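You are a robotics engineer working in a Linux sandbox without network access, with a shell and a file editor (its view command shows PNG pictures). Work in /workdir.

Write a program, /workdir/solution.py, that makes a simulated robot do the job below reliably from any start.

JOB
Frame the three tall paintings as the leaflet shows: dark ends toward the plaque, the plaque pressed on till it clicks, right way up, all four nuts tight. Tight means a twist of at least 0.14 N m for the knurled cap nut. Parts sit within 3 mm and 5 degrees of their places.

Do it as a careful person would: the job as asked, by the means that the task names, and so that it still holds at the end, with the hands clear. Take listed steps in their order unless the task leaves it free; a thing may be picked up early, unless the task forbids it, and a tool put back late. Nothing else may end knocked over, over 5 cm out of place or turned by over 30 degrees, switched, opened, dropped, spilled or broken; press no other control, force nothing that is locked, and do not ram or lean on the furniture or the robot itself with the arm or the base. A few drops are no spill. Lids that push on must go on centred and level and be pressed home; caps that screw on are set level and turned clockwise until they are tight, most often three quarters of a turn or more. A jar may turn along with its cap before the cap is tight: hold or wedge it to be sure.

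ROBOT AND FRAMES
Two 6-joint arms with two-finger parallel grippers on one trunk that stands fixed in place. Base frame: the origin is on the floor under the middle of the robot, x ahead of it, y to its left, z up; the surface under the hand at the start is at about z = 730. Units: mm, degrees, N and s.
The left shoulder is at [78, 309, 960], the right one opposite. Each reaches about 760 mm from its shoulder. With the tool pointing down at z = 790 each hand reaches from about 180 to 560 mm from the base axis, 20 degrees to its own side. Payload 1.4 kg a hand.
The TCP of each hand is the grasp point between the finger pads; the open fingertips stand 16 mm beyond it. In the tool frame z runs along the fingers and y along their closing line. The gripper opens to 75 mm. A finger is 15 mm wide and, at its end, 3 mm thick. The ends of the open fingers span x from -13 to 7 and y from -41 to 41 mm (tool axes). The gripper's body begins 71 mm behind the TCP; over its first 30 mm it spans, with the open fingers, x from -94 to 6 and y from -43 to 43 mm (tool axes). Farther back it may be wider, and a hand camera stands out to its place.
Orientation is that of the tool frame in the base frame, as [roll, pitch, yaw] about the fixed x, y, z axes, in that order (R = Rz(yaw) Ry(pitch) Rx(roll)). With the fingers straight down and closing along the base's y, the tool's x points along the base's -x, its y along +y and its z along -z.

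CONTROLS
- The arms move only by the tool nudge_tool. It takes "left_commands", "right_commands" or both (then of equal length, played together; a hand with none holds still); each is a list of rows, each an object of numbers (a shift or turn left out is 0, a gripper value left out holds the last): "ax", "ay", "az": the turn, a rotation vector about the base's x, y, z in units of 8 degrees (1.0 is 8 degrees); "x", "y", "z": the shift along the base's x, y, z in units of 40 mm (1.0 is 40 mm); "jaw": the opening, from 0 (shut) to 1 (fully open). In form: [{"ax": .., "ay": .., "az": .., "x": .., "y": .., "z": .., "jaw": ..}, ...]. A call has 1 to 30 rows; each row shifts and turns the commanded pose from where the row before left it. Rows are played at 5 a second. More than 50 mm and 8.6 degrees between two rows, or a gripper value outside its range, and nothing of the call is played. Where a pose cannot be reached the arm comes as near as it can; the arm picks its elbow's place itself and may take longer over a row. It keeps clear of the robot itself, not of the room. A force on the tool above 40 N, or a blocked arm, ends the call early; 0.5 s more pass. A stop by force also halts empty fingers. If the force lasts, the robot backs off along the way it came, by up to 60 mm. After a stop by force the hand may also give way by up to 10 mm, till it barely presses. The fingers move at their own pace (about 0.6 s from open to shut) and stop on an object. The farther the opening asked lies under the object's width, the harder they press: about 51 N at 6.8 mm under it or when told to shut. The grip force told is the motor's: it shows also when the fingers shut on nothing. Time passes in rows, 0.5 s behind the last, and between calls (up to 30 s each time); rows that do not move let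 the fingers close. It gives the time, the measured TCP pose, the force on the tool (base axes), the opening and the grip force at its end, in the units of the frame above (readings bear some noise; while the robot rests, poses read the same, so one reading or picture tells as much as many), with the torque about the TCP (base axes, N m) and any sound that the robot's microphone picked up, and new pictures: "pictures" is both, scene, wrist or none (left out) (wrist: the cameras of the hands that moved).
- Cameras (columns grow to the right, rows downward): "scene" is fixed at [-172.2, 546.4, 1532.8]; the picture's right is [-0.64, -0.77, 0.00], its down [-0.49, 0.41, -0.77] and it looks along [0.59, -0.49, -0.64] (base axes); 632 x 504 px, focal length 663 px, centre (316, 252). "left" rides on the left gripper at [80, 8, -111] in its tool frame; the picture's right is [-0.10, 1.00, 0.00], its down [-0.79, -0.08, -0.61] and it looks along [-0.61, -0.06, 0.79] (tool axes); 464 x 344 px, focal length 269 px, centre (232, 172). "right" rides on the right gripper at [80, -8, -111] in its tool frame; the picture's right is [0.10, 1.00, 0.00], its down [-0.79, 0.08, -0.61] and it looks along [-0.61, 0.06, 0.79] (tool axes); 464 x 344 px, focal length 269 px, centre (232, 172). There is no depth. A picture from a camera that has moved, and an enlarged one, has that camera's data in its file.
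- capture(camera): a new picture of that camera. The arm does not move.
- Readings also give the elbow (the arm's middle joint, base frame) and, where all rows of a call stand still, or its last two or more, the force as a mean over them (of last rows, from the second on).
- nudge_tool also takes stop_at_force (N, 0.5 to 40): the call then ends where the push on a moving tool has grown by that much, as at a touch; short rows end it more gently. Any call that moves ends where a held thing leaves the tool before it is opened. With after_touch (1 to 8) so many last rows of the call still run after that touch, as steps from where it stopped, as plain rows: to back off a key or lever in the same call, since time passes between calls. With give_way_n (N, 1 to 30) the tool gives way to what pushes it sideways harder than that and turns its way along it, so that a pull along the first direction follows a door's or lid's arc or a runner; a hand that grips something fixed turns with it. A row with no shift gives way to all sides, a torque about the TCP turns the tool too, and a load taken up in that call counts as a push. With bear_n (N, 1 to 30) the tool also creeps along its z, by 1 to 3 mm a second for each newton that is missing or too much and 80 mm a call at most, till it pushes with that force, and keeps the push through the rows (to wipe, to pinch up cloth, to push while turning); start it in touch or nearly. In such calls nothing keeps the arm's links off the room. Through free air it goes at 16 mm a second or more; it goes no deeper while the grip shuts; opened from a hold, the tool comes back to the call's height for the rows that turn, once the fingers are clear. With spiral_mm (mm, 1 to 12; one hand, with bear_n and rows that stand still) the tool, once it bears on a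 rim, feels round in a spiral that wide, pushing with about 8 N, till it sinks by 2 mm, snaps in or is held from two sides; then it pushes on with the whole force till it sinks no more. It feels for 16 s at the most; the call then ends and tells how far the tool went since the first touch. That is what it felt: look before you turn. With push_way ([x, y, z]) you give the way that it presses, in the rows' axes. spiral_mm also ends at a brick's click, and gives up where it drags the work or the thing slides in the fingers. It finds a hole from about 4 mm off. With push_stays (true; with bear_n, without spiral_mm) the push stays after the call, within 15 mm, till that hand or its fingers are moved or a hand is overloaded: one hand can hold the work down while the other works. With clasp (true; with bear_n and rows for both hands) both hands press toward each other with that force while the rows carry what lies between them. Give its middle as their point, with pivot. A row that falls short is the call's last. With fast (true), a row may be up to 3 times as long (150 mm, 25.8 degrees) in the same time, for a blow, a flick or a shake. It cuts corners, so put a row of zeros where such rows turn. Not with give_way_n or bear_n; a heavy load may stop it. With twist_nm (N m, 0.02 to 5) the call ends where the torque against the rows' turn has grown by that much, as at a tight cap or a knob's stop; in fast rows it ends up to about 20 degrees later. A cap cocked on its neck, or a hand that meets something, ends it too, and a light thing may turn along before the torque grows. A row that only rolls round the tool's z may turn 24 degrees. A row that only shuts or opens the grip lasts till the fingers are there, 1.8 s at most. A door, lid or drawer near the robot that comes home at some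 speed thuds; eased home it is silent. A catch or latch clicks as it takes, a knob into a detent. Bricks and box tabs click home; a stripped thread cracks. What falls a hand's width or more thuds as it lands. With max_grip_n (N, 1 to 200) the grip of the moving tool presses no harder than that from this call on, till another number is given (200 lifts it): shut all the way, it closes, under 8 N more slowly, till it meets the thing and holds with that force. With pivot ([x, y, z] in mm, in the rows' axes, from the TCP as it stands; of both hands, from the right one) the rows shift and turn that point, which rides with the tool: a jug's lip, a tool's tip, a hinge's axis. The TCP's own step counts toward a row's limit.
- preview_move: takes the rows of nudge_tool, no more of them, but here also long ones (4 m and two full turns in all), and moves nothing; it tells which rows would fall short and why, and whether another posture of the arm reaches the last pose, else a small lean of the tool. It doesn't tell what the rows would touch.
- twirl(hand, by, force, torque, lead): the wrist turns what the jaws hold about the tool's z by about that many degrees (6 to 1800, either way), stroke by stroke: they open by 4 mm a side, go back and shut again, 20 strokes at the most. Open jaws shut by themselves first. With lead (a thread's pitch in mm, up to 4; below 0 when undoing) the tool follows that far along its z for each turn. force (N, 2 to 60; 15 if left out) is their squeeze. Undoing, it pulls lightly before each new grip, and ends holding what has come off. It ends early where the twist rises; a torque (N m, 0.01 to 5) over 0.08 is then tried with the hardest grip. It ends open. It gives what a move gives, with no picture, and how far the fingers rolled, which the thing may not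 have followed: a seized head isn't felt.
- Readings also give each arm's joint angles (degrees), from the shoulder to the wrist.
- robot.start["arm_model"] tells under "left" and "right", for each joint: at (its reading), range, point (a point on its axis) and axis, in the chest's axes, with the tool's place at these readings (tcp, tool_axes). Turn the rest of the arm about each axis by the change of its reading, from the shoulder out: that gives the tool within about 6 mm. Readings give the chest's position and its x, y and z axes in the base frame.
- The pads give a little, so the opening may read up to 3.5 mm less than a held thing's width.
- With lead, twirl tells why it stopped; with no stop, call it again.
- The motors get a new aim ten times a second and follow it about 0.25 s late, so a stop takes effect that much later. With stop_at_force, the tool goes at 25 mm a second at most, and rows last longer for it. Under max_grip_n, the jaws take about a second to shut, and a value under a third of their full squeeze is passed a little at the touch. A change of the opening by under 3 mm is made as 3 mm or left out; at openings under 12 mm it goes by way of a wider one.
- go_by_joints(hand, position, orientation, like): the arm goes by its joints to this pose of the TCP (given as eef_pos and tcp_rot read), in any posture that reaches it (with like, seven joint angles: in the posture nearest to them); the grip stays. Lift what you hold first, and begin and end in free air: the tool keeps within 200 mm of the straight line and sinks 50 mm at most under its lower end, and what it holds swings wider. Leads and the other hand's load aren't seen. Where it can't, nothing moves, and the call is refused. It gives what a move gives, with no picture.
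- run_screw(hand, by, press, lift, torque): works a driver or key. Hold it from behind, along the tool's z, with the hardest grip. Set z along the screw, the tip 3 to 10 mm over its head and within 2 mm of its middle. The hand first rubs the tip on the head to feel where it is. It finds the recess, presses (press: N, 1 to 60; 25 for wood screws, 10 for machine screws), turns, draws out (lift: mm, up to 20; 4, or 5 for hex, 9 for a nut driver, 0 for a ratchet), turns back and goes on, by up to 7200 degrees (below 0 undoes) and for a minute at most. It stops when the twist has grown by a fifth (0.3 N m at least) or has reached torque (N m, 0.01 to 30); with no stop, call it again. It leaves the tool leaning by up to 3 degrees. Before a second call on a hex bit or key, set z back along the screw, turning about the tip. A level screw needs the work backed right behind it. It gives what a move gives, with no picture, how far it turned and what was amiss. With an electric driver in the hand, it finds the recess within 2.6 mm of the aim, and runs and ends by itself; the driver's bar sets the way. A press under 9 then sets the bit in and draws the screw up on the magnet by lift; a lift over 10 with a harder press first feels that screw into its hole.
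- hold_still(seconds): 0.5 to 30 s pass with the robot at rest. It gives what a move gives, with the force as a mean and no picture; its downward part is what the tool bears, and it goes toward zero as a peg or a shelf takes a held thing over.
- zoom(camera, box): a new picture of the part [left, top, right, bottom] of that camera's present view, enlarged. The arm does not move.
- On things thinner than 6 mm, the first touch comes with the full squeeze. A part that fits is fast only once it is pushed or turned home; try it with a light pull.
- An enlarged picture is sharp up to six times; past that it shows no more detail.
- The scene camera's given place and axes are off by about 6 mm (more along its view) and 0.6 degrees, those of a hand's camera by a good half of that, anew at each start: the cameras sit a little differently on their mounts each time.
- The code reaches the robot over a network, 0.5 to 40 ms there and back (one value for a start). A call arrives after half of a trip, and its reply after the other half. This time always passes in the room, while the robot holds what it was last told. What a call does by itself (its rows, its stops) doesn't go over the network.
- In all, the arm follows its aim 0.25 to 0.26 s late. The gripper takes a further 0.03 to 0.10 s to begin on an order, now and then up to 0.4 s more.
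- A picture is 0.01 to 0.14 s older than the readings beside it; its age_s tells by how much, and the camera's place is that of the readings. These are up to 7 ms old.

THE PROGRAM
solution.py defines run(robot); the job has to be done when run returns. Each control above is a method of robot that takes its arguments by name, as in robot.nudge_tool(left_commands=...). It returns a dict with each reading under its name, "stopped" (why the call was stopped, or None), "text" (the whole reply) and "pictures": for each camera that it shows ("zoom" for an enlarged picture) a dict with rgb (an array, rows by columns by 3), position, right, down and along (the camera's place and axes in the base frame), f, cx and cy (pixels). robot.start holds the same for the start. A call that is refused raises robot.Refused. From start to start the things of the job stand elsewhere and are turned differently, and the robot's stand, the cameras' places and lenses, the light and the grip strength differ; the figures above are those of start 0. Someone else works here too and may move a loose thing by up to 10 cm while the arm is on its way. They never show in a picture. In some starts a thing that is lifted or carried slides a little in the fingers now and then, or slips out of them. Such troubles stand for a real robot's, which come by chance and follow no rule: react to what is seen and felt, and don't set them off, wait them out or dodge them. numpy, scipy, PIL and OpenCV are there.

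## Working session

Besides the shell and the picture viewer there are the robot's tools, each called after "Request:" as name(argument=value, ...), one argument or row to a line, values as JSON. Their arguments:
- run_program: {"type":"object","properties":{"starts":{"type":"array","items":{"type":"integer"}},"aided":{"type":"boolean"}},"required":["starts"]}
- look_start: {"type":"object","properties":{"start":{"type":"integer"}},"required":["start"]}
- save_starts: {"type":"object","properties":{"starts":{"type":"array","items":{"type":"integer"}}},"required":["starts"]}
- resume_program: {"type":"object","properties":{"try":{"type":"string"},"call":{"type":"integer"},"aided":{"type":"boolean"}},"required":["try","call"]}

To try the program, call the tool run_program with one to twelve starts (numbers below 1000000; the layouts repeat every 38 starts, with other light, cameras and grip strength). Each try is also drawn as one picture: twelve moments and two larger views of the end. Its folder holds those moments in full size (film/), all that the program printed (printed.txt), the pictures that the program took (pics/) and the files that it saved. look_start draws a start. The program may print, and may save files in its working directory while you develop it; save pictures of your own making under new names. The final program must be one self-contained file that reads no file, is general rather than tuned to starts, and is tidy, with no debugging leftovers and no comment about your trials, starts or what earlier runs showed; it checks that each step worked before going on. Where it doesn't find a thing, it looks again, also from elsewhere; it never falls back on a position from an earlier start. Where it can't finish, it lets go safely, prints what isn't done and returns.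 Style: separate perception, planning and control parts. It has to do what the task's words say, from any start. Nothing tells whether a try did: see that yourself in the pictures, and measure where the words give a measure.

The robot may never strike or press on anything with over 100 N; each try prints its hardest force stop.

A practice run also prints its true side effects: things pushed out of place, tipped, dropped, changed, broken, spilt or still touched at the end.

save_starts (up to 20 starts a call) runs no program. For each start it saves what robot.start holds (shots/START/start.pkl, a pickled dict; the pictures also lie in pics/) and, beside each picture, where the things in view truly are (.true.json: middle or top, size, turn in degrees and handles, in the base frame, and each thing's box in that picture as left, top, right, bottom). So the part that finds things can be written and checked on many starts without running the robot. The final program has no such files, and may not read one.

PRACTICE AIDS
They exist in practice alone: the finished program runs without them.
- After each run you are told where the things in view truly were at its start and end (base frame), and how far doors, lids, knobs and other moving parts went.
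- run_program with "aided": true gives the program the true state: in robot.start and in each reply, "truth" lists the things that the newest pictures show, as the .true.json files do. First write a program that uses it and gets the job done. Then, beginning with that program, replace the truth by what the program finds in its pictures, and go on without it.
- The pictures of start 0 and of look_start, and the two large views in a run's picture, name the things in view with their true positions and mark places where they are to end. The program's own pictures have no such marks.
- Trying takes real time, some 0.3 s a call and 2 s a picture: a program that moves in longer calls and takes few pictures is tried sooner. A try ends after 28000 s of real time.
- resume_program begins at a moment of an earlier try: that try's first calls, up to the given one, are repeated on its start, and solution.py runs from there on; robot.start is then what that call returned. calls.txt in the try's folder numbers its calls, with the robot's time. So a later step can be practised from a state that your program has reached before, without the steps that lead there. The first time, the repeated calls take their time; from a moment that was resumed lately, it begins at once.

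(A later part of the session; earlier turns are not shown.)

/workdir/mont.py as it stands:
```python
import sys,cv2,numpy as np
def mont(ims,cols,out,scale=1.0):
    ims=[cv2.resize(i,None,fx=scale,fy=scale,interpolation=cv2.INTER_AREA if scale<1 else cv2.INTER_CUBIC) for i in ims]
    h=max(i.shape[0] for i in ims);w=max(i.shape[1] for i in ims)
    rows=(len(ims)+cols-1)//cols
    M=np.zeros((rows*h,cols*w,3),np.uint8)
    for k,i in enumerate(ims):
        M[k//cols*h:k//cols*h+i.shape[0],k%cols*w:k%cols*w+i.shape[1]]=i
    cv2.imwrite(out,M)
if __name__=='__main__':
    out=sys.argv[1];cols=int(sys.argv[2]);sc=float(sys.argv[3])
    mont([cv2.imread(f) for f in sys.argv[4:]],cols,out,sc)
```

View /workdir/v/a.png

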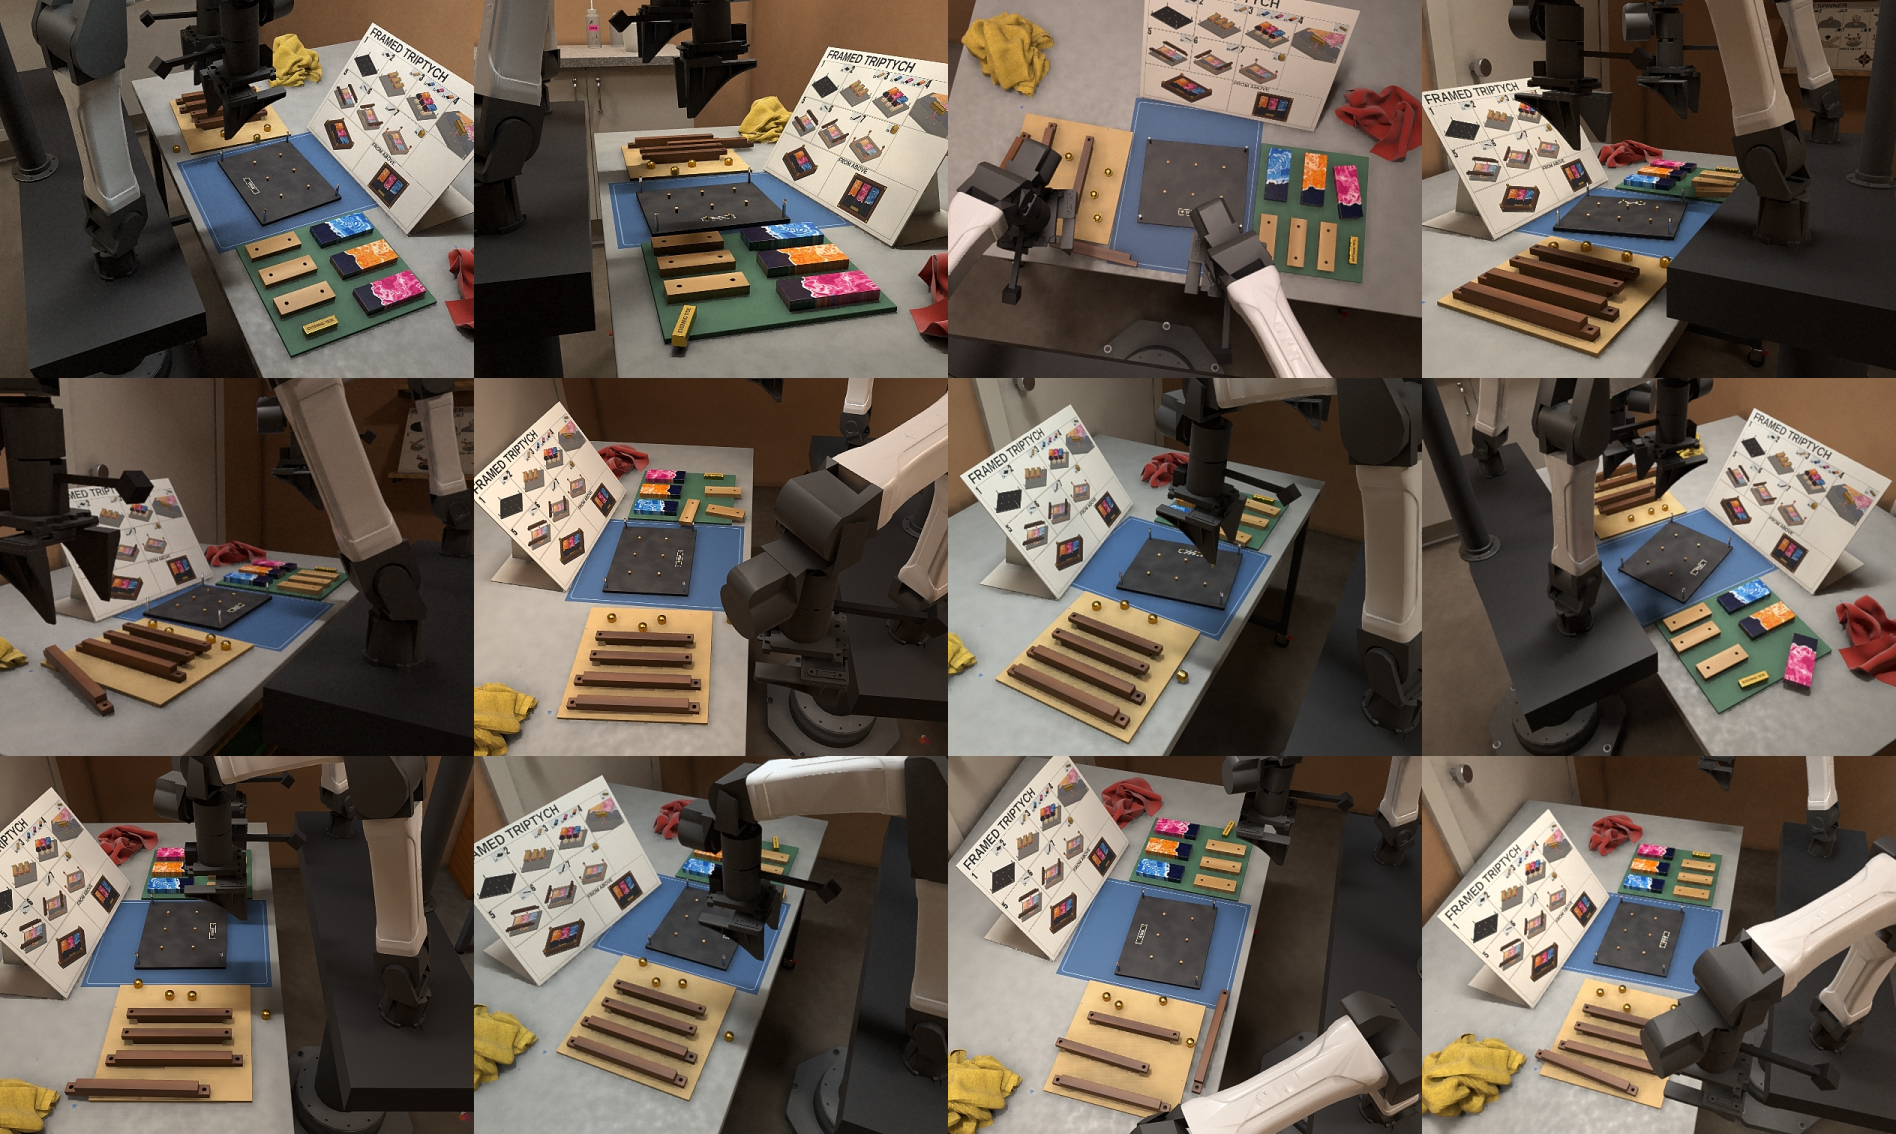

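View /workdir/v/b.png

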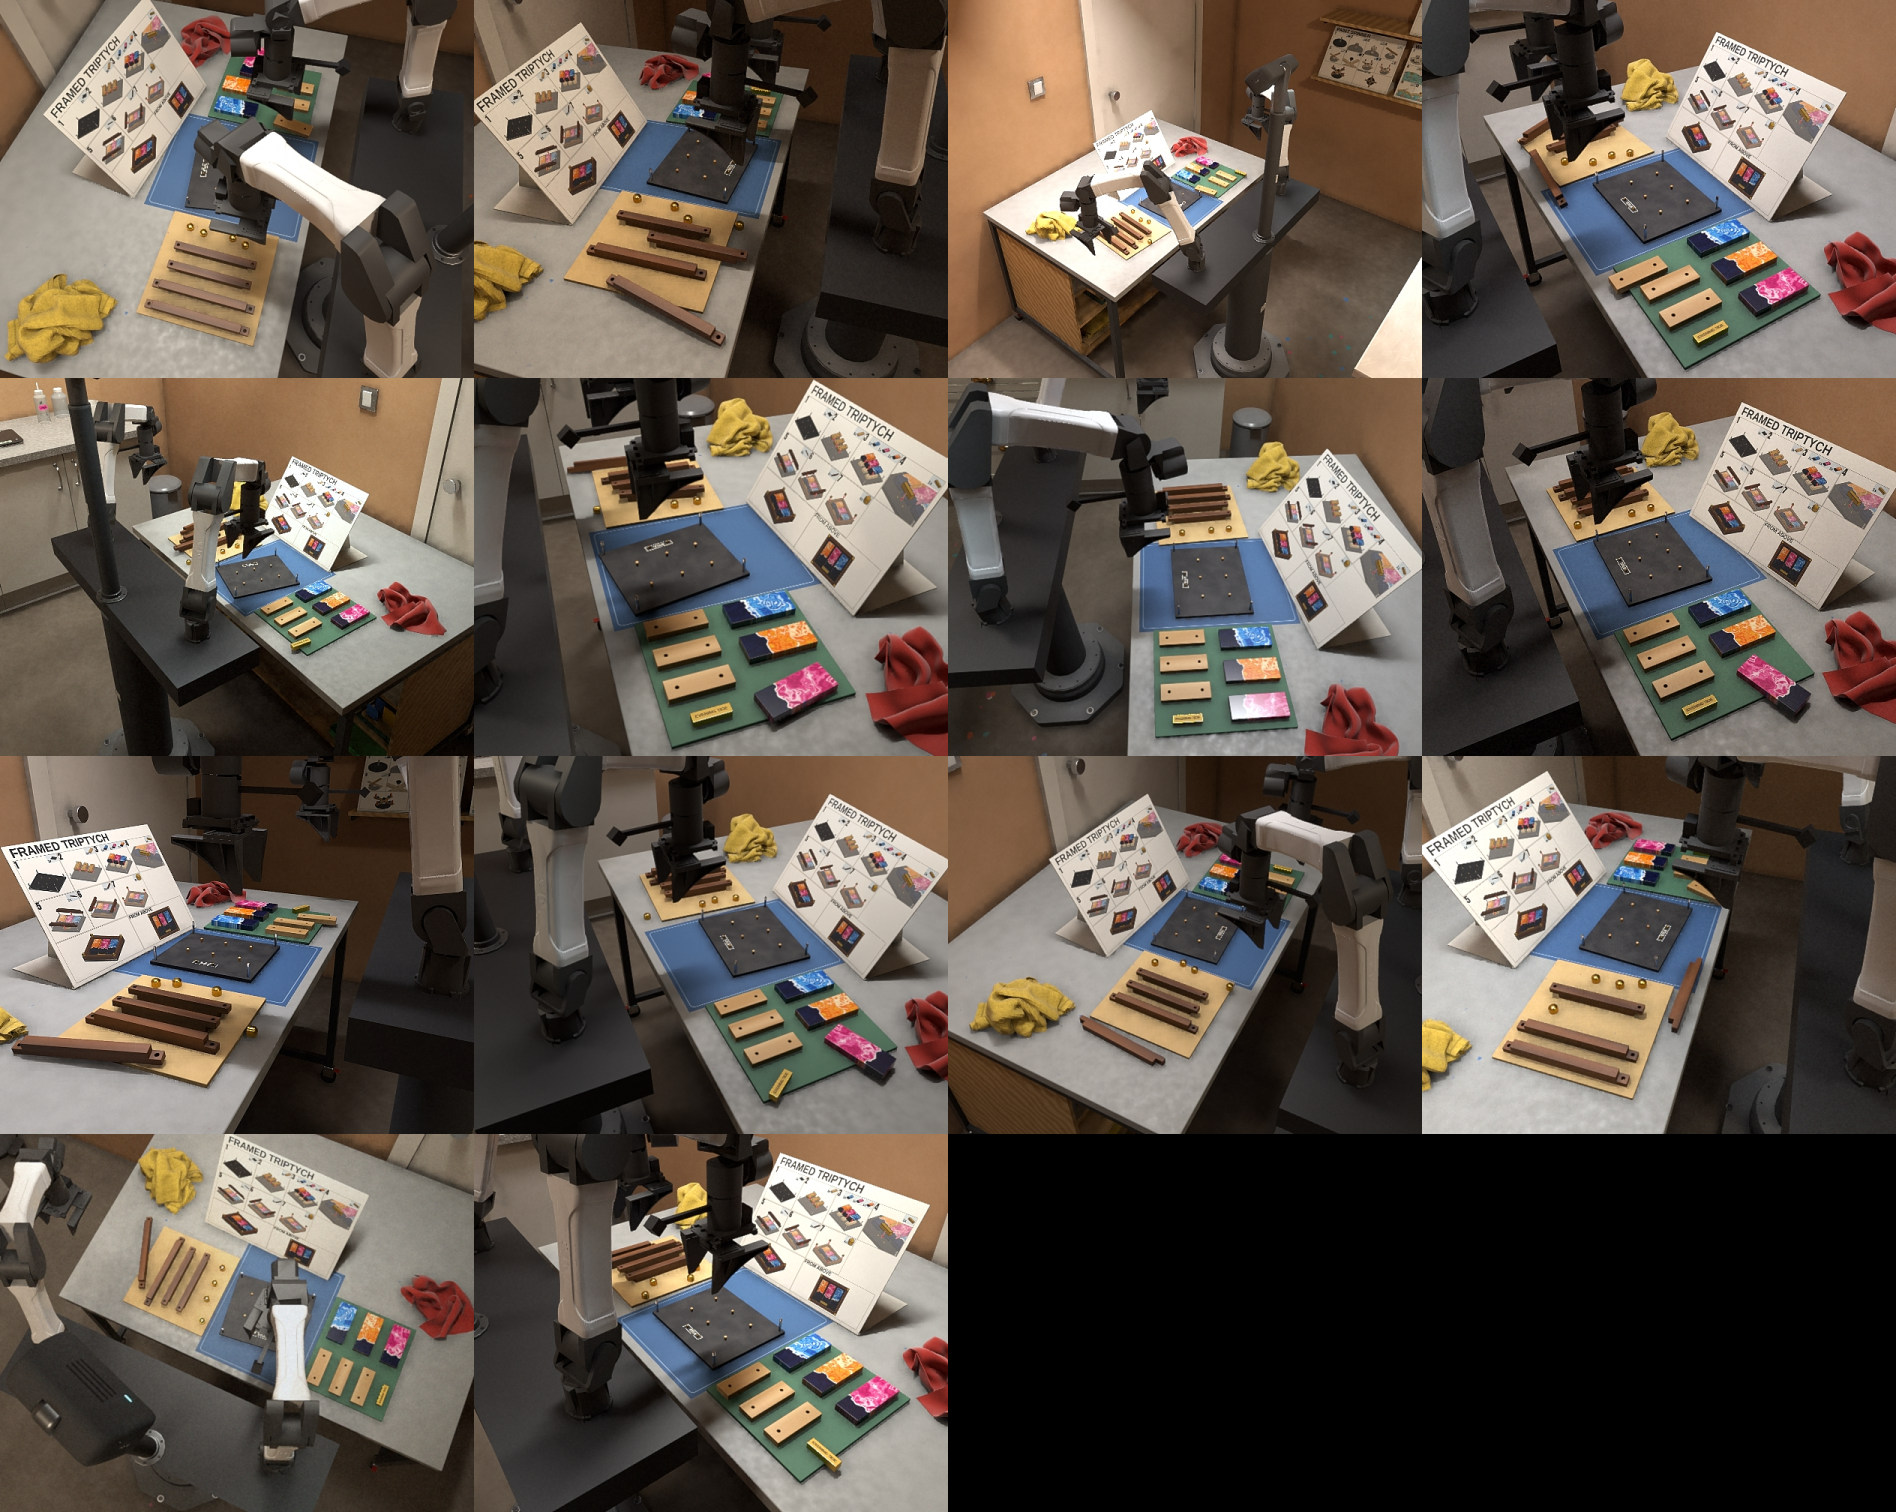

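```bash
cd /workdir; cat > solution.py <<'E'
import numpy as np, cv2
def run(robot):
    def z(name,box,cam='scene'):
        r=robot.zoom(camera=cam,box=box)
        p=r['pictures']['zoom']
        print(name,p['rgb'].shape,p['f'],p['cx'],p['cy'],r['time'] if 'time' in r else list(r))
    z('leaf',[360,40,632,300])
    z('leaf',[380,60,500,170])
    z('leaf',[470,90,610,220])
    z('leaf',[360,130,500,250])
    z('leaf',[430,180,560,290])
    z('board',[160,160,380,330])
    z('parts',[220,280,400,420])
    z('parts',[260,400,400,490])
    z('parts',[330,270,520,470])
    print(robot.zoom(camera='scene',box=[0,0,100,100])['text'])
E
```

```text
(no output)
```

Request:
run_program(
  starts=[29],
  aided=true,
)

```text
start 29: the program ran to its end; ended at 0 s after 10 calls; force stops 0; side effects: none; picture: runs/004_start29/film.png
truly, at the start (base frame, mm): frame back board middle [392.0, 3.0, 752.0], turned -170.0 degrees; mounting cleat middle [352.0, -168.0, 745.0], turned -90.0 degrees; tall orange painting middle [500.0, -260.0, 746.0], turned -90.0 degrees; mounting cleat middle [352.0, -234.0, 745.0], turned -90.0 degrees; tall pink painting middle [485.0, -360.0, 746.0], turned -78.0 degrees; mounting cleat middle [352.0, -300.0, 745.0], turned -90.0 degrees; tall blue painting middle [500.0, -178.0, 746.0], turned -90.0 degrees; long frame rail middle [356.0, 442.0, 747.0], turned 172.0 degrees; short frame rail middle [427.0, 309.0, 750.0], turned -2.0 degrees; long frame rail middle [429.0, 357.0, 750.0], turned -2.0 degrees; short frame rail middle [434.0, 250.0, 750.0], turned 170.0 degrees; title plaque middle [352.0, -358.0, 745.0], turned 0.0 degrees; knurled cap nut middle [279.0, 245.0, 739.0], turned -99.0 degrees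; knurled cap nut middle [397.0, 205.0, 746.0], turned -92.0 degrees; knurled cap nut middle [451.0, 203.0, 746.0], turned -92.0 degrees; knurled cap nut middle [505.0, 202.0, 746.0], turned -92.0 degrees
truly, at the end (base frame, mm): frame back board middle [392.0, 3.0, 752.0], turned -170.0 degrees; mounting cleat middle [352.0, -168.0, 745.0], turned -90.0 degrees; tall orange painting middle [500.0, -260.0, 746.0], turned -90.0 degrees; mounting cleat middle [352.0, -234.0, 745.0], turned -90.0 degrees; tall pink painting middle [485.0, -360.0, 746.0], turned -78.0 degrees; mounting cleat middle [352.0, -300.0, 745.0], turned -90.0 degrees; tall blue painting middle [500.0, -178.0, 746.0], turned -90.0 degrees; long frame rail middle [356.0, 442.0, 747.0], turned 172.0 degrees; short frame rail middle [427.0, 309.0, 750.0], turned -2.0 degrees; long frame rail middle [429.0, 357.0, 750.0], turned -2.0 degrees; short frame rail middle [434.0, 250.0, 750.0], turned 170.0 degrees; title plaque middle [352.0, -358.0, 745.0], turned 0.0 degrees; knurled cap nut middle [279.0, 245.0, 739.0], turned -99.0 degrees; knurled cap nut middle [397.0, 205.0, 746.0], turned -92.0 degrees; knurled cap nut middle [451.0, 203.0, 746.0], turned -92.0 degrees; knurled cap nut middle [505.0, 202.0, 746.0], turned -92.0 degrees
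leaf (504, 632, 3) 1342.1 19.4 411.0 ['stopped', 'text', '1.94 times; it has an f, cx and cy of its own', 'truth', 'pictures']
leaf (504, 632, 3) 3172.3 -252.1 879.7 ['stopped', 'text', '4.58 times; it has an f, cx and cy of its own', 'truth', 'pictures']
leaf (504, 632, 3) 2684.2 -552.4 628.1 ['stopped', 'text', '3.88 times; it has an f, cx and cy of its own', 'truth', 'pictures']
leaf (504, 632, 3) 2907.9 -162.8 512.4 ['stopped', 'text', '4.20 times; it has an f, cx and cy of its own', 'truth', 'pictures']
leaf (504, 632, 3) 3172.3 -504.1 329.9 ['stopped', 'text', '4.58 times; it has an f, cx and cy of its own', 'truth', 'pictures']
board (504, 632, 3) 1989.0 448.1 272.1 ['stopped', 'text', '2.87 times; it has an f, cx and cy of its own', 'truth', 'pictures']
parts (504, 632, 3) 2431.0 337.1 -92.1 ['stopped', 'text', '3.51 times; it has an f, cx and cy of its own', 'truth', 'pictures']
parts (504, 632, 3) 3125.5 252.8 -619.3 ['stopped', 'text', '4.51 times; it has an f, cx and cy of its own', 'truth', 'pictures']
parts (504, 632, 3) 1744.8 41.3 -45.4 ['stopped', 'text', '2.52 times; it has an f, cx and cy of its own', 'truth', 'pictures']
5.04 times; it has an f, cx and cy of its own
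```

```bash
cd /workdir; ls -R runs/004_start29 | head -60; cat runs/004_start29/calls.txt; python3 mont.py v/a.png 3 1 $(ls runs/004_start29/pics/*zoom*.png | head -9)
```

```text
runs/004_start29:
calls.txt
film
film.png
pics
printed.txt
solution.py

runs/004_start29/film:
00_0s.png
01_0s.png
02_0s.png
03_0s.png
04_0s.png
05_0s.png
06_0s.png
07_0s.png
08_0s.png
09_0s.png
10_0s.png
11_0s.png

runs/004_start29/pics:
000_left.json
000_left.png
000_right.json
000_right.png
000_scene.json
000_scene.png
001_zoom.json
001_zoom.png
002_zoom.json
002_zoom.png
003_zoom.json
003_zoom.png
004_zoom.json
004_zoom.png
005_zoom.json
005_zoom.png
006_zoom.json
006_zoom.png
007_zoom.json
007_zoom.png
008_zoom.json
008_zoom.png
009_zoom.json
009_zoom.png
010_zoom.json
010_zoom.png
1 0.0 s zoom
2 0.1 s zoom
3 0.1 s zoom
4 0.2 s zoom
5 0.2 s zoom
6 0.3 s zoom
7 0.3 s zoom
8 0.4 s zoom
9 0.4 s zoom
10 0.5 s zoom
```

View /workdir/v/a.png

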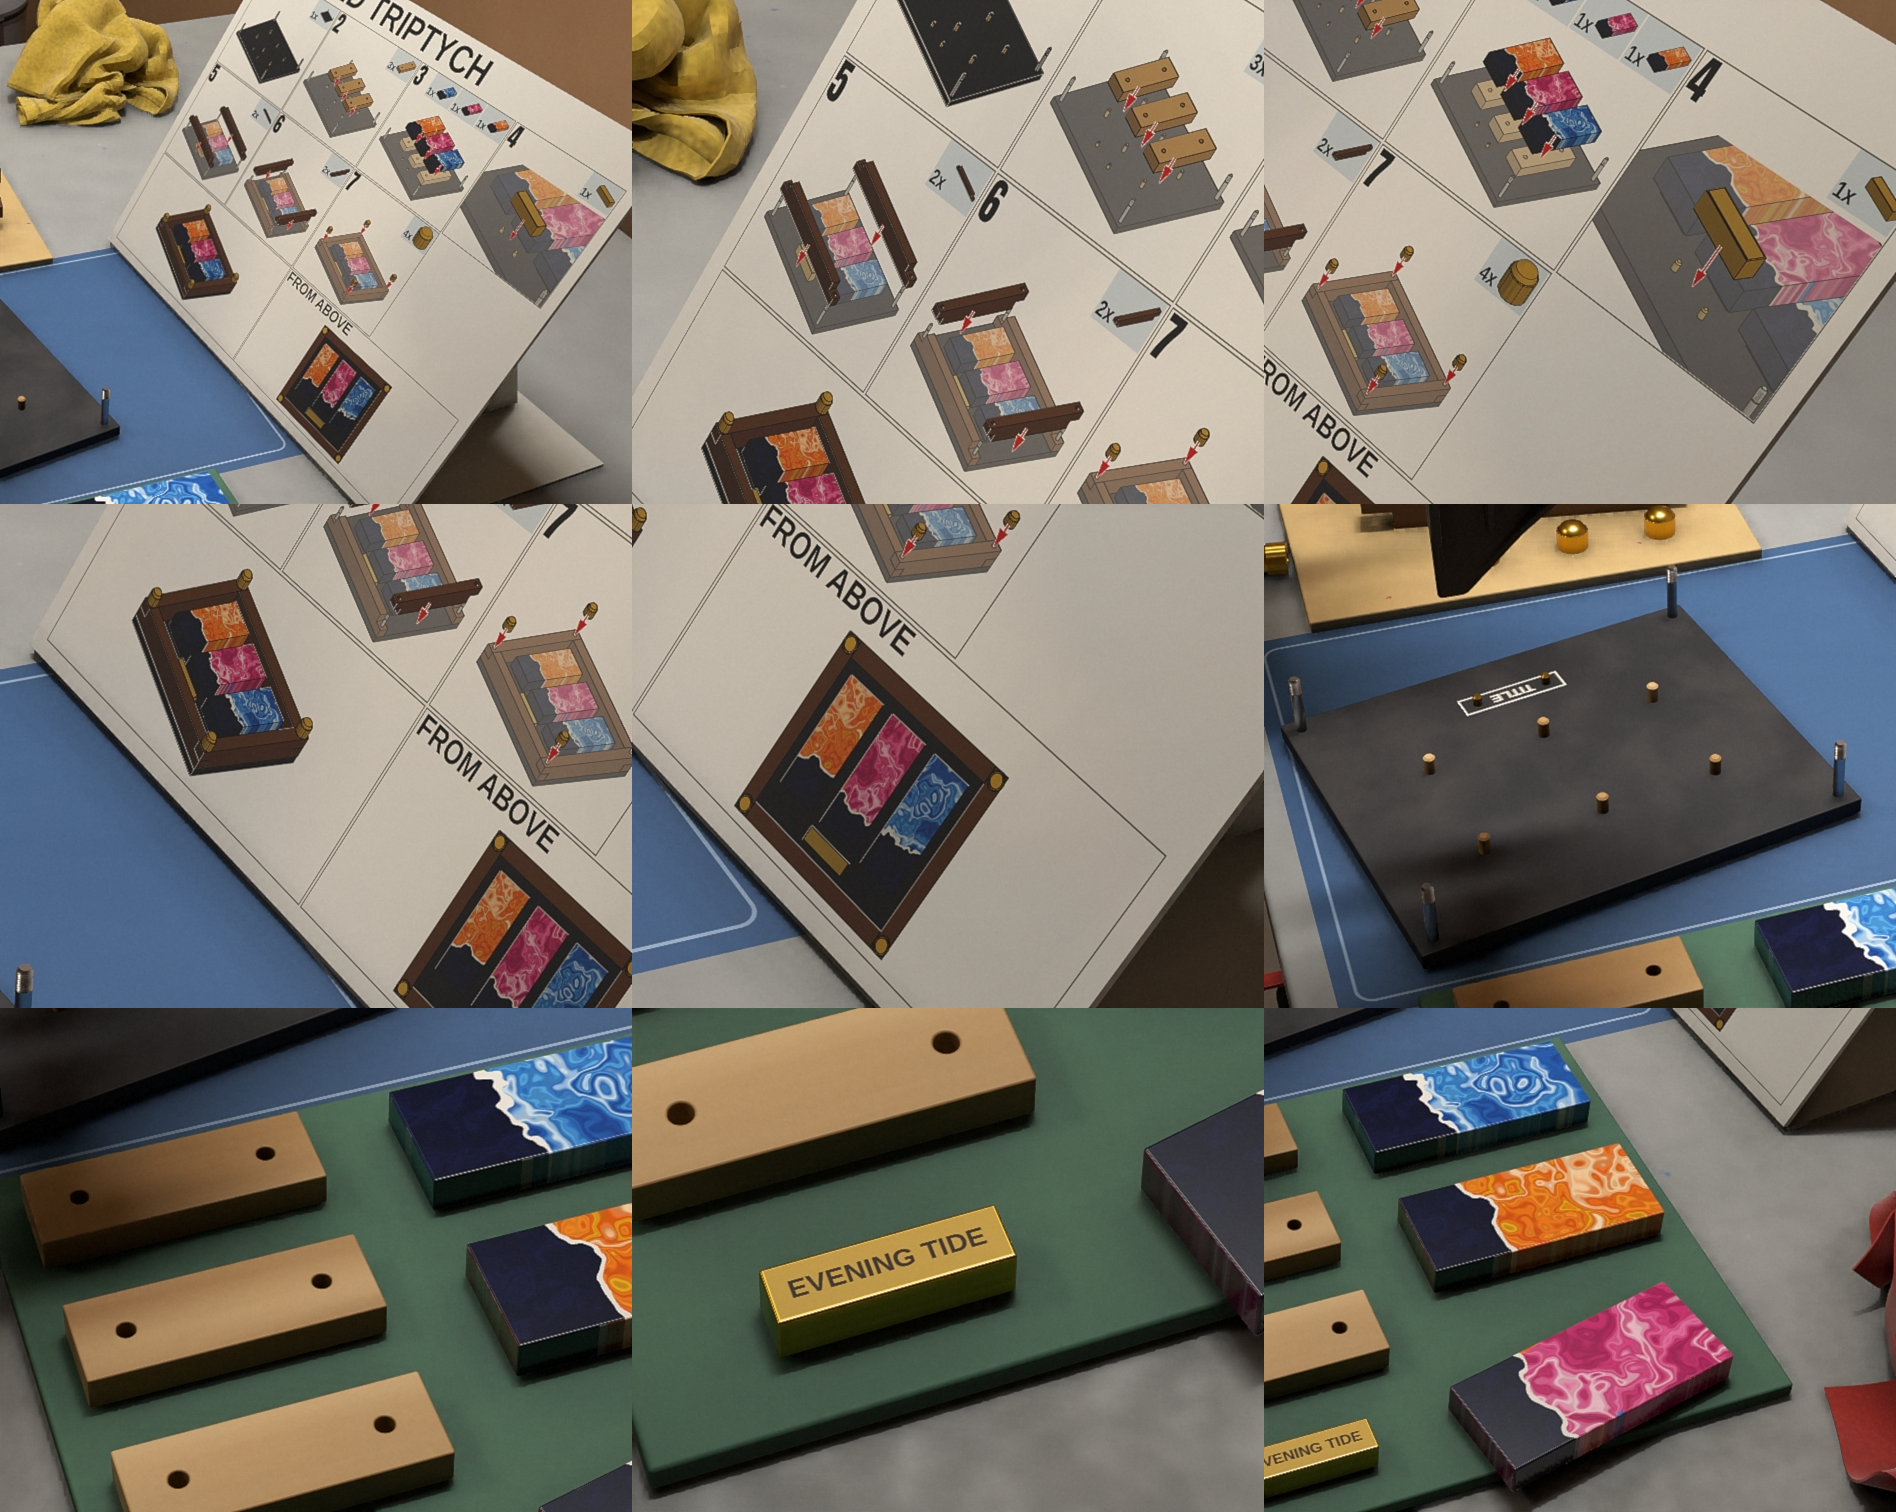

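```bash
cd /workdir; cat > solution.py <<'E'
import numpy as np, cv2
def run(robot):
    p=robot.start['pictures']['scene']
    def proj(P):
        d=np.array(P)-p['position']; z=d@p['along']
        return np.array([p['cx']+p['f']*d@p['right']/z,p['cy']+p['f']*d@p['down']/z]),z
    for t in robot.start['truth']:
        if 'rail' in t['name'] or ('nut' in t['name'] and t['centre'][2]<744):
            u,z=proj(t['centre'])
            w=max(52,p['f']*max(t['size'])*0.6/z)
            box=[max(0,u[0]-w),max(0,u[1]-w*.8),min(632,u[0]+w),min(504,u[1]+w*.8)]
            try:
                r=robot.zoom(camera='scene',box=[int(b) for b in box])
            except Exception as e: print(e)
    print(robot.start['truth'][0])
E
```

```text
(no output)
```

Request:
run_program(
  starts=[32,34,18],
  aided=true,
)

```text
start 32: the program ran to its end; ended at 0 s after 5 calls; force stops 0; side effects: none; picture: runs/005_start32/film.png
truly, at the start (base frame, mm): frame back board middle [510.0, 68.0, 752.0], turned -180.0 degrees; mounting cleat middle [402.0, -118.0, 745.0], turned -90.0 degrees; tall orange painting middle [550.0, -210.0, 746.0], turned -90.0 degrees; mounting cleat middle [402.0, -184.0, 745.0], turned -90.0 degrees; tall pink painting middle [550.0, -292.0, 746.0], turned -90.0 degrees; mounting cleat middle [355.0, -249.0, 745.0], turned 96.0 degrees; tall blue painting middle [550.0, -128.0, 746.0], turned -90.0 degrees; long frame rail middle [527.0, 492.0, 749.0], turned 13.0 degrees; short frame rail middle [471.0, 363.0, 750.0], turned 1.0 degrees; long frame rail middle [470.0, 411.0, 750.0], turned 1.0 degrees; short frame rail middle [472.0, 315.0, 750.0], turned 1.0 degrees; title plaque middle [419.0, -319.0, 745.0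], turned -117.0 degrees; knurled cap nut middle [321.0, 338.0, 739.0], turned 94.0 degrees; knurled cap nut middle [429.0, 245.0, 746.0], turned 92.0 degrees; knurled cap nut middle [516.0, 243.0, 746.0], turned 34.0 degrees; knurled cap nut middle [554.0, 260.0, 746.0], turned -89.0 degrees
truly, at the end (base frame, mm): frame back board middle [510.0, 68.0, 752.0], turned -180.0 degrees; mounting cleat middle [402.0, -118.0, 745.0], turned -90.0 degrees; tall orange painting middle [550.0, -210.0, 746.0], turned -90.0 degrees; mounting cleat middle [402.0, -184.0, 745.0], turned -90.0 degrees; tall pink painting middle [550.0, -292.0, 746.0], turned -90.0 degrees; mounting cleat middle [355.0, -249.0, 745.0], turned 96.0 degrees; tall blue painting middle [550.0, -128.0, 746.0], turned -90.0 degrees; long frame rail middle [527.0, 492.0, 749.0], turned 13.0 degrees; short frame rail middle [471.0, 363.0, 750.0], turned 1.0 degrees; long frame rail middle [470.0, 411.0, 750.0], turned 1.0 degrees; short frame rail middle [472.0, 315.0, 750.0], turned 1.0 degrees; title plaque middle [419.0, -319.0, 745.0], turned -117.0 degrees; knurled cap nut middle [321.0, 338.0, 739.0], turned 94.0 degrees; knurled cap nut middle [429.0, 245.0, 746.0], turned 92.0 degrees; knurled cap nut middle [516.0, 243.0, 746.0], turned 34.0 degrees; knurled cap nut middle [554.0, 260.0, 746.0], turned -89.0 degrees
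{'name': 'frame back board', 'centre': [510.0, 68.0, 752.0], 'size': [238.0, 198.0, 44.0], 'yaw': -180.0, 'tilt': 0, 'foot_top_z': [730.0, 774.0]}

start 34: the program ran to its end; ended at 0 s after 4 calls; force stops 0; side effects: none; picture: runs/005_start34/film.png
truly, at the start (base frame, mm): frame back board middle [571.0, -79.0, 752.0], turned -87.0 degrees; mounting cleat middle [450.0, -267.0, 745.0], turned -88.0 degrees; tall orange painting middle [601.0, -355.0, 746.0], turned -88.0 degrees; mounting cleat middle [452.0, -333.0, 745.0], turned -88.0 degrees; tall pink painting middle [603.0, -437.0, 746.0], turned -88.0 degrees; mounting cleat middle [454.0, -399.0, 745.0], turned -88.0 degrees; tall blue painting middle [599.0, -273.0, 746.0], turned -88.0 degrees; long frame rail middle [558.0, 368.0, 739.0], turned -4.0 degrees; short frame rail middle [530.0, 215.0, 750.0], turned 0.0 degrees; long frame rail middle [530.0, 263.0, 750.0], turned 0.0 degrees; short frame rail middle [530.0, 167.0, 750.0], turned 0.0 degrees; title plaque middle [455.0, -457.0, 745.0], turned 2.0 degrees; knurled cap nut middle [399.0, 101.0, 746.0], turned 14.0 degrees; knurled cap nut middle [505.0, 87.0, 746.0], turned -105.0 degrees; knurled cap nut middle [543.0, 78.0, 746.0], turned 163.0 degrees; knurled cap nut middle [611.0, 110.0, 746.0], turned -90.0 degrees
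truly, at the end (base frame, mm): frame back board middle [571.0, -79.0, 752.0], turned -87.0 degrees; mounting cleat middle [450.0, -267.0, 745.0], turned -88.0 degrees; tall orange painting middle [601.0, -355.0, 746.0], turned -88.0 degrees; mounting cleat middle [452.0, -333.0, 745.0], turned -88.0 degrees; tall pink painting middle [603.0, -437.0, 746.0], turned -88.0 degrees; mounting cleat middle [454.0, -399.0, 745.0], turned -88.0 degrees; tall blue painting middle [599.0, -273.0, 746.0], turned -88.0 degrees; long frame rail middle [558.0, 368.0, 739.0], turned -4.0 degrees; short frame rail middle [530.0, 215.0, 750.0], turned 0.0 degrees; long frame rail middle [530.0, 263.0, 750.0], turned 0.0 degrees; short frame rail middle [530.0, 167.0, 750.0], turned 0.0 degrees; title plaque middle [455.0, -457.0, 745.0], turned 2.0 degrees; knurled cap nut middle [399.0, 101.0, 746.0], turned 14.0 degrees; knurled cap nut middle [505.0, 87.0, 746.0], turned -105.0 degrees; knurled cap nut middle [543.0, 78.0, 746.0], turned 163.0 degrees; knurled cap nut middle [611.0, 110.0, 746.0], turned -90.0 degrees
{'name': 'frame back board', 'centre': [571.0, -79.0, 752.0], 'size': [238.0, 198.0, 44.0], 'yaw': -87.0, 'tilt': 0, 'foot_top_z': [730.0, 774.0]}

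start 18: the program ran to its end; ended at 0 s after 5 calls; force stops 0; side effects: none; picture: runs/005_start18/film.png
truly, at the start (base frame, mm): frame back board middle [508.0, 21.0, 752.0], turned 11.0 degrees; mounting cleat middle [467.0, -152.0, 745.0], turned 82.0 degrees; tall orange painting middle [600.0, -260.0, 746.0], turned -90.0 degrees; mounting cleat middle [452.0, -234.0, 745.0], turned -90.0 degrees; tall pink painting middle [600.0, -342.0, 746.0], turned -90.0 degrees; mounting cleat middle [445.0, -308.0, 745.0], turned 83.0 degrees; tall blue painting middle [600.0, -178.0, 746.0], turned -90.0 degrees; long frame rail middle [519.0, 413.0, 750.0], turned 1.0 degrees; short frame rail middle [521.0, 317.0, 750.0], turned 1.0 degrees; long frame rail middle [520.0, 365.0, 750.0], turned 1.0 degrees; short frame rail middle [521.0, 269.0, 750.0], turned 1.0 degrees; title plaque middle [452.0, -358.0, 745.0], turned 0.0 degrees; knurled cap nut middle [368.0, 287.0, 739.0], turned -97.0 degrees; knurled cap nut middle [484.0, 193.0, 746.0], turned 90.0 degrees; knurled cap nut middle [555.0, 184.0, 746.0], turned -137.0 degrees; knurled cap nut middle [603.0, 213.0, 746.0], turned -89.0 degrees
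truly, at the end (base frame, mm): frame back board middle [508.0, 21.0, 752.0], turned 11.0 degrees; mounting cleat middle [467.0, -152.0, 745.0], turned 82.0 degrees; tall orange painting middle [600.0, -260.0, 746.0], turned -90.0 degrees; mounting cleat middle [452.0, -234.0, 745.0], turned -90.0 degrees; tall pink painting middle [600.0, -342.0, 746.0], turned -90.0 degrees; mounting cleat middle [445.0, -308.0, 745.0], turned 83.0 degrees; tall blue painting middle [600.0, -178.0, 746.0], turned -90.0 degrees; long frame rail middle [519.0, 413.0, 750.0], turned 1.0 degrees; short frame rail middle [521.0, 317.0, 750.0], turned 1.0 degrees; long frame rail middle [520.0, 365.0, 750.0], turned 1.0 degrees; short frame rail middle [521.0, 269.0, 750.0], turned 1.0 degrees; title plaque middle [452.0, -358.0, 745.0], turned 0.0 degrees; knurled cap nut middle [368.0, 287.0, 739.0], turned -97.0 degrees; knurled cap nut middle [484.0, 193.0, 746.0], turned 90.0 degrees; knurled cap nut middle [555.0, 184.0, 746.0], turned -137.0 degrees; knurled cap nut middle [603.0, 213.0, 746.0], turned -89.0 degrees
{'name': 'frame back board', 'centre': [508.0, 21.0, 752.0], 'size': [238.0, 198.0, 44.0], 'yaw': 11.0, 'tilt': 0, 'foot_top_z': [730.0, 774.0]}
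```

```bash
cd /workdir; python3 mont.py v/a.png 3 1 runs/005_start32/pics/00[1245]_zoom.png runs/005_start34/pics/00[12]_zoom.png runs/005_start18/pics/00[125]_zoom.png
```

```text
(no output)
```

View /workdir/v/a.png

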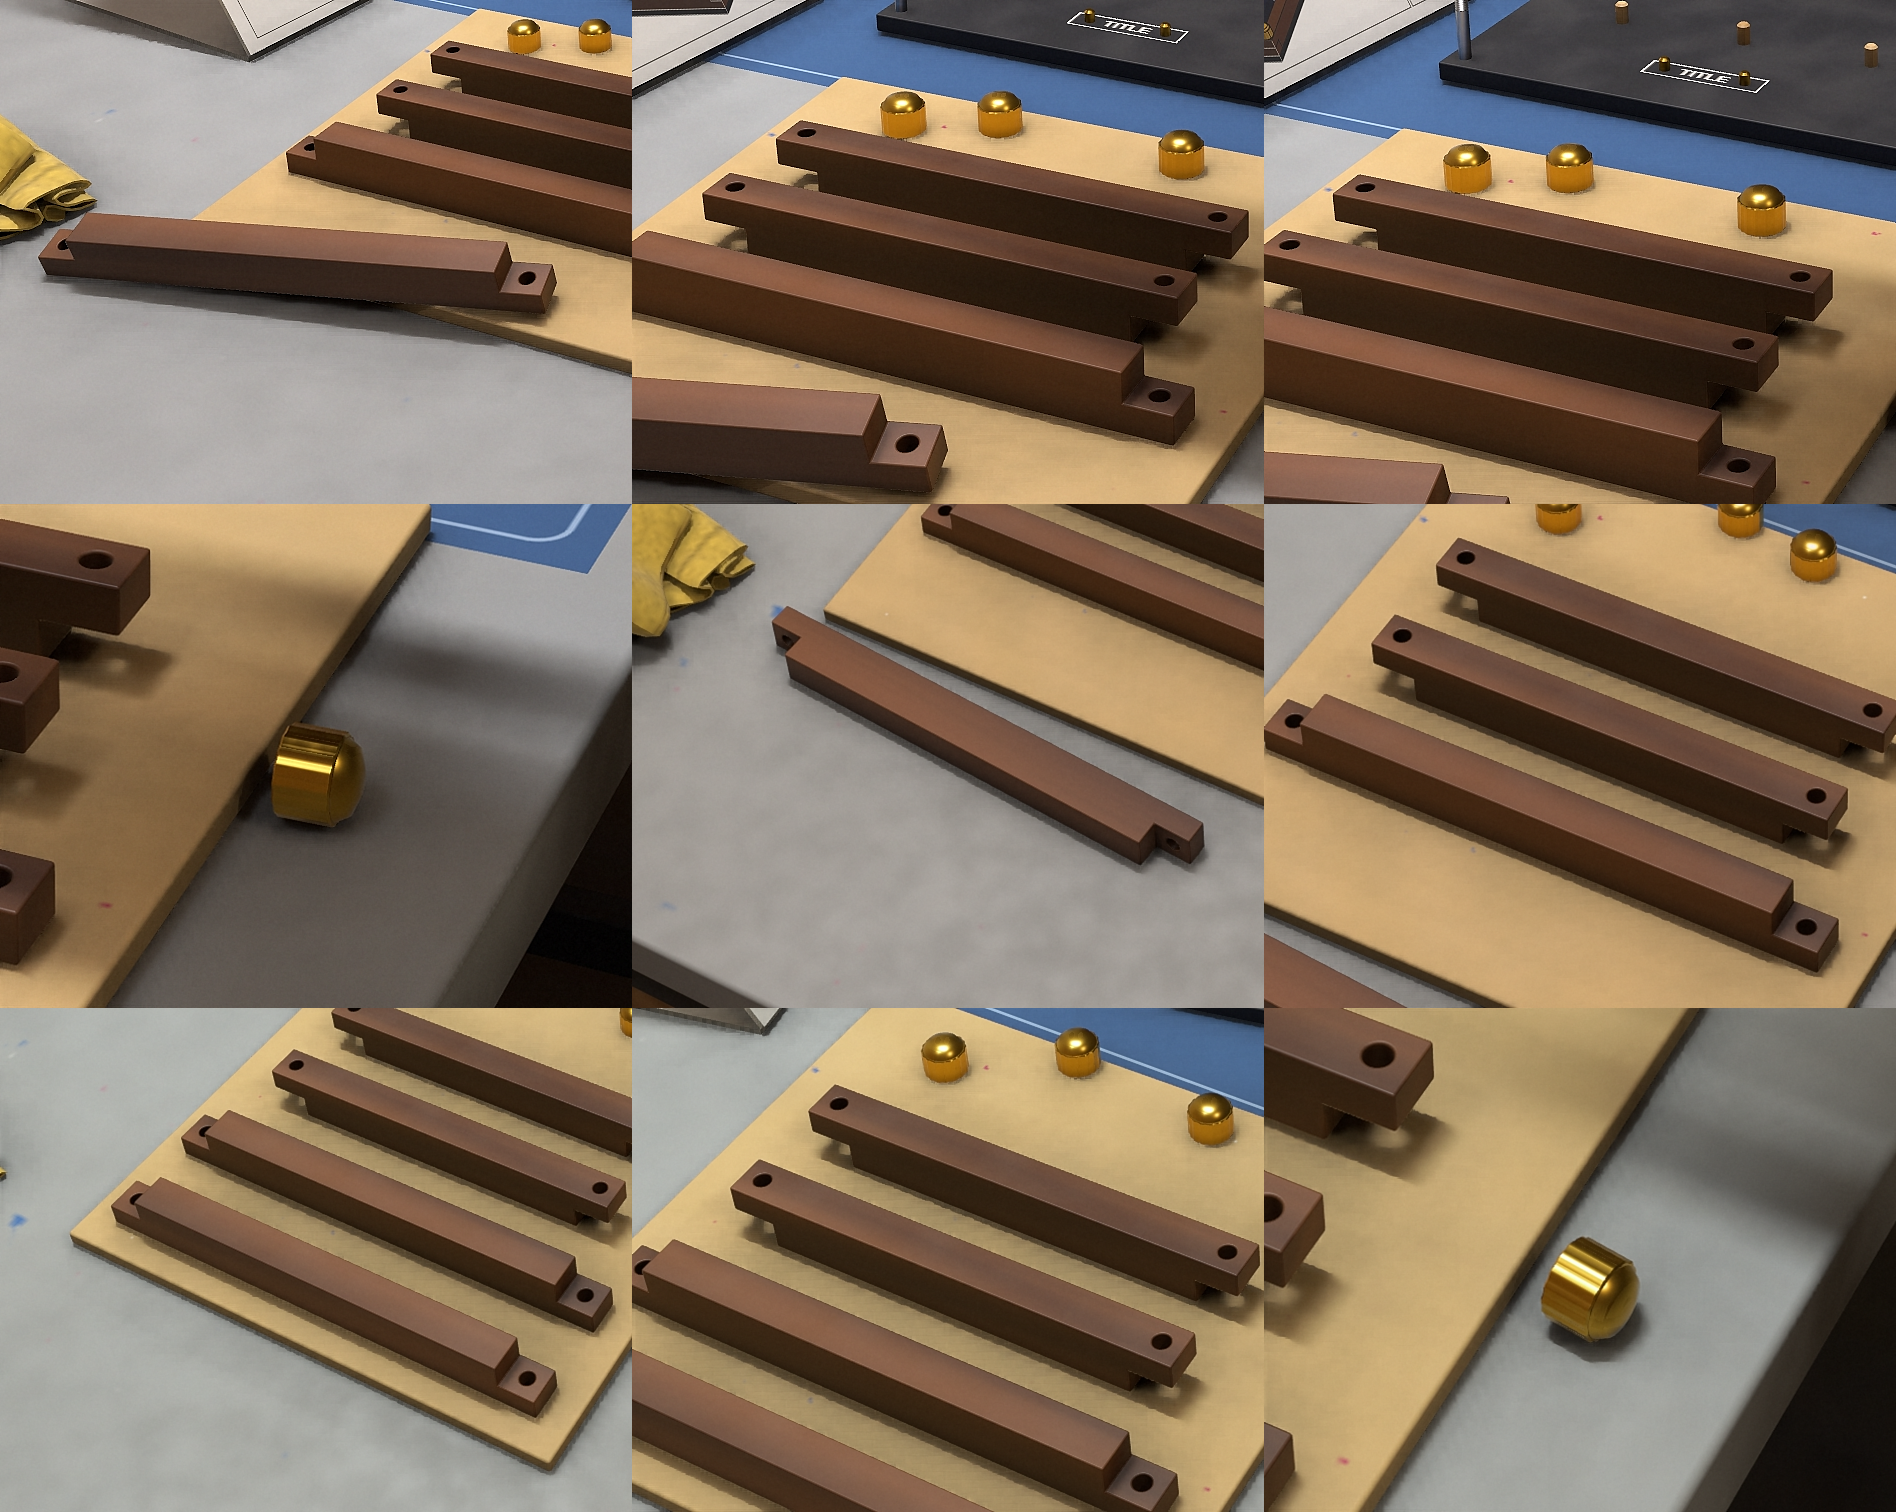

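```bash
cd /workdir; cat > kin0.py <<'E'
import pickle,numpy as np
from scipy.spatial.transform import Rotation as Ro
np.set_printoptions(precision=2,suppress=True,linewidth=160)
for s in (0,1,7):
  d=pickle.load(open(f'shots/{s}/start.pkl','rb'))
  for h in ('left','right'):
    m=d['arm_model'][h]
    at=np.array(m['at']);P=np.array(m['point']);A=np.array(m['axis'])
    # undo to zero configuration
    idx=[0,1,3,4,5,6]
    ref=np.array([0,0,0,90,90,90,0.])
    P=P.copy();A=A.copy();tcp=np.array(m['tcp']);R=np.array(m['tool_axes'])
    for i in idx:
        a=A[i]/np.linalg.norm(A[i]);Q=Ro.from_rotvec(a*np.radians(ref[i]-at[i])).as_matrix()
        for j in idx:
            if j>i:P[j]=Q@(P[j]-P[i])+P[i];A[j]=Q@A[j]
        tcp=Q@(tcp-P[i])+P[i];R=(Q@R.T).T
    print(s,h);print(np.c_[P,A][idx]);print(tcp,R.ravel())
E
python3 kin0.py
```

```text
0 left
[[ 60.   300.   -40.9    0.     0.    -1.  ]
 [ 80.04 299.99   0.    -0.     1.     0.  ]
 [ 79.99 299.96 264.04  -0.     1.     0.  ]
 [325.03 299.99 323.97  -0.     1.     0.  ]
 [364.49 299.96 250.04   1.     0.     0.  ]
 [325.   299.98 214.77   0.     0.     1.  ]]
[280.96 299.98  83.74] [-1.  0.  0.  0.  1. -0. -0. -0. -1.]
0 right
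[[  60.   -300.    -40.9     0.      0.      1.  ]
 [  79.98 -299.93    0.     -0.      1.      0.  ]
 [  80.01 -300.02  263.96   -0.      1.      0.  ]
 [ 325.05 -299.96  324.     -0.      1.      0.  ]
 [ 364.54 -299.99  250.02   -1.     -0.      0.  ]
 [ 325.06 -299.96  214.69    0.     -0.     -1.  ]]
[ 281.03 -300.01   83.76] [-1. -0.  0. -0.  1. -0.  0. -0. -1.]
1 left
[[ 60.   300.   -40.9    0.     0.    -1.  ]
 [ 79.99 299.92   0.     0.     1.     0.  ]
 [ 79.99 300.02 263.99   0.     1.    -0.  ]
 [325.04 299.96 323.96   0.     1.    -0.  ]
 [364.5  299.96 250.01   1.    -0.    -0.  ]
 [325.   299.98 214.66   0.    -0.     1.  ]]
[280.99 300.    83.73] [-1. -0.  0. -0.  1.  0. -0.  0. -1.]
1 right
[[  60.   -300.    -40.9     0.      0.      1.  ]
 [  80.03 -299.95   -0.      0.      1.      0.  ]
 [  79.99 -299.92  263.99    0.      1.      0.  ]
 [ 325.03 -299.98  324.      0.      1.      0.  ]
 [ 364.53 -299.96  250.04   -1.     -0.     -0.  ]
 [ 324.99 -299.98  214.7     0.      0.     -1.  ]]
[ 280.98 -299.96   83.69] [-1. -0. -0.  0.  1.  0.  0.  0. -1.]
7 left
[[ 60.   300.   -40.9    0.     0.    -1.  ]
 [ 80.03 300.03   0.    -0.     1.     0.  ]
 [ 80.03 300.01 264.    -0.     1.    -0.  ]
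 [325.02 300.03 323.95  -0.     1.    -0.  ]
 [364.5  300.03 249.99   1.     0.     0.  ]
 [325.06 300.05 214.65  -0.    -0.     1.  ]]
[280.99 300.01  83.66] [-1. -0. -0. -0.  1.  0.  0.  0. -1.]
7 right
[[  60.   -300.    -40.9     0.      0.      1.  ]
 [  80.01 -300.02    0.      0.      1.      0.  ]
 [  79.97 -299.96  263.97    0.      1.     -0.  ]
 [ 325.02 -299.95  323.97    0.      1.     -0.  ]
 [ 364.51 -300.03  249.96   -1.      0.      0.  ]
 [ 324.99 -300.    214.67   -0.      0.     -1.  ]]
[ 280.93 -299.99   83.67] [-1. -0.  0. -0.  1. -0. -0.  0. -1.]
```

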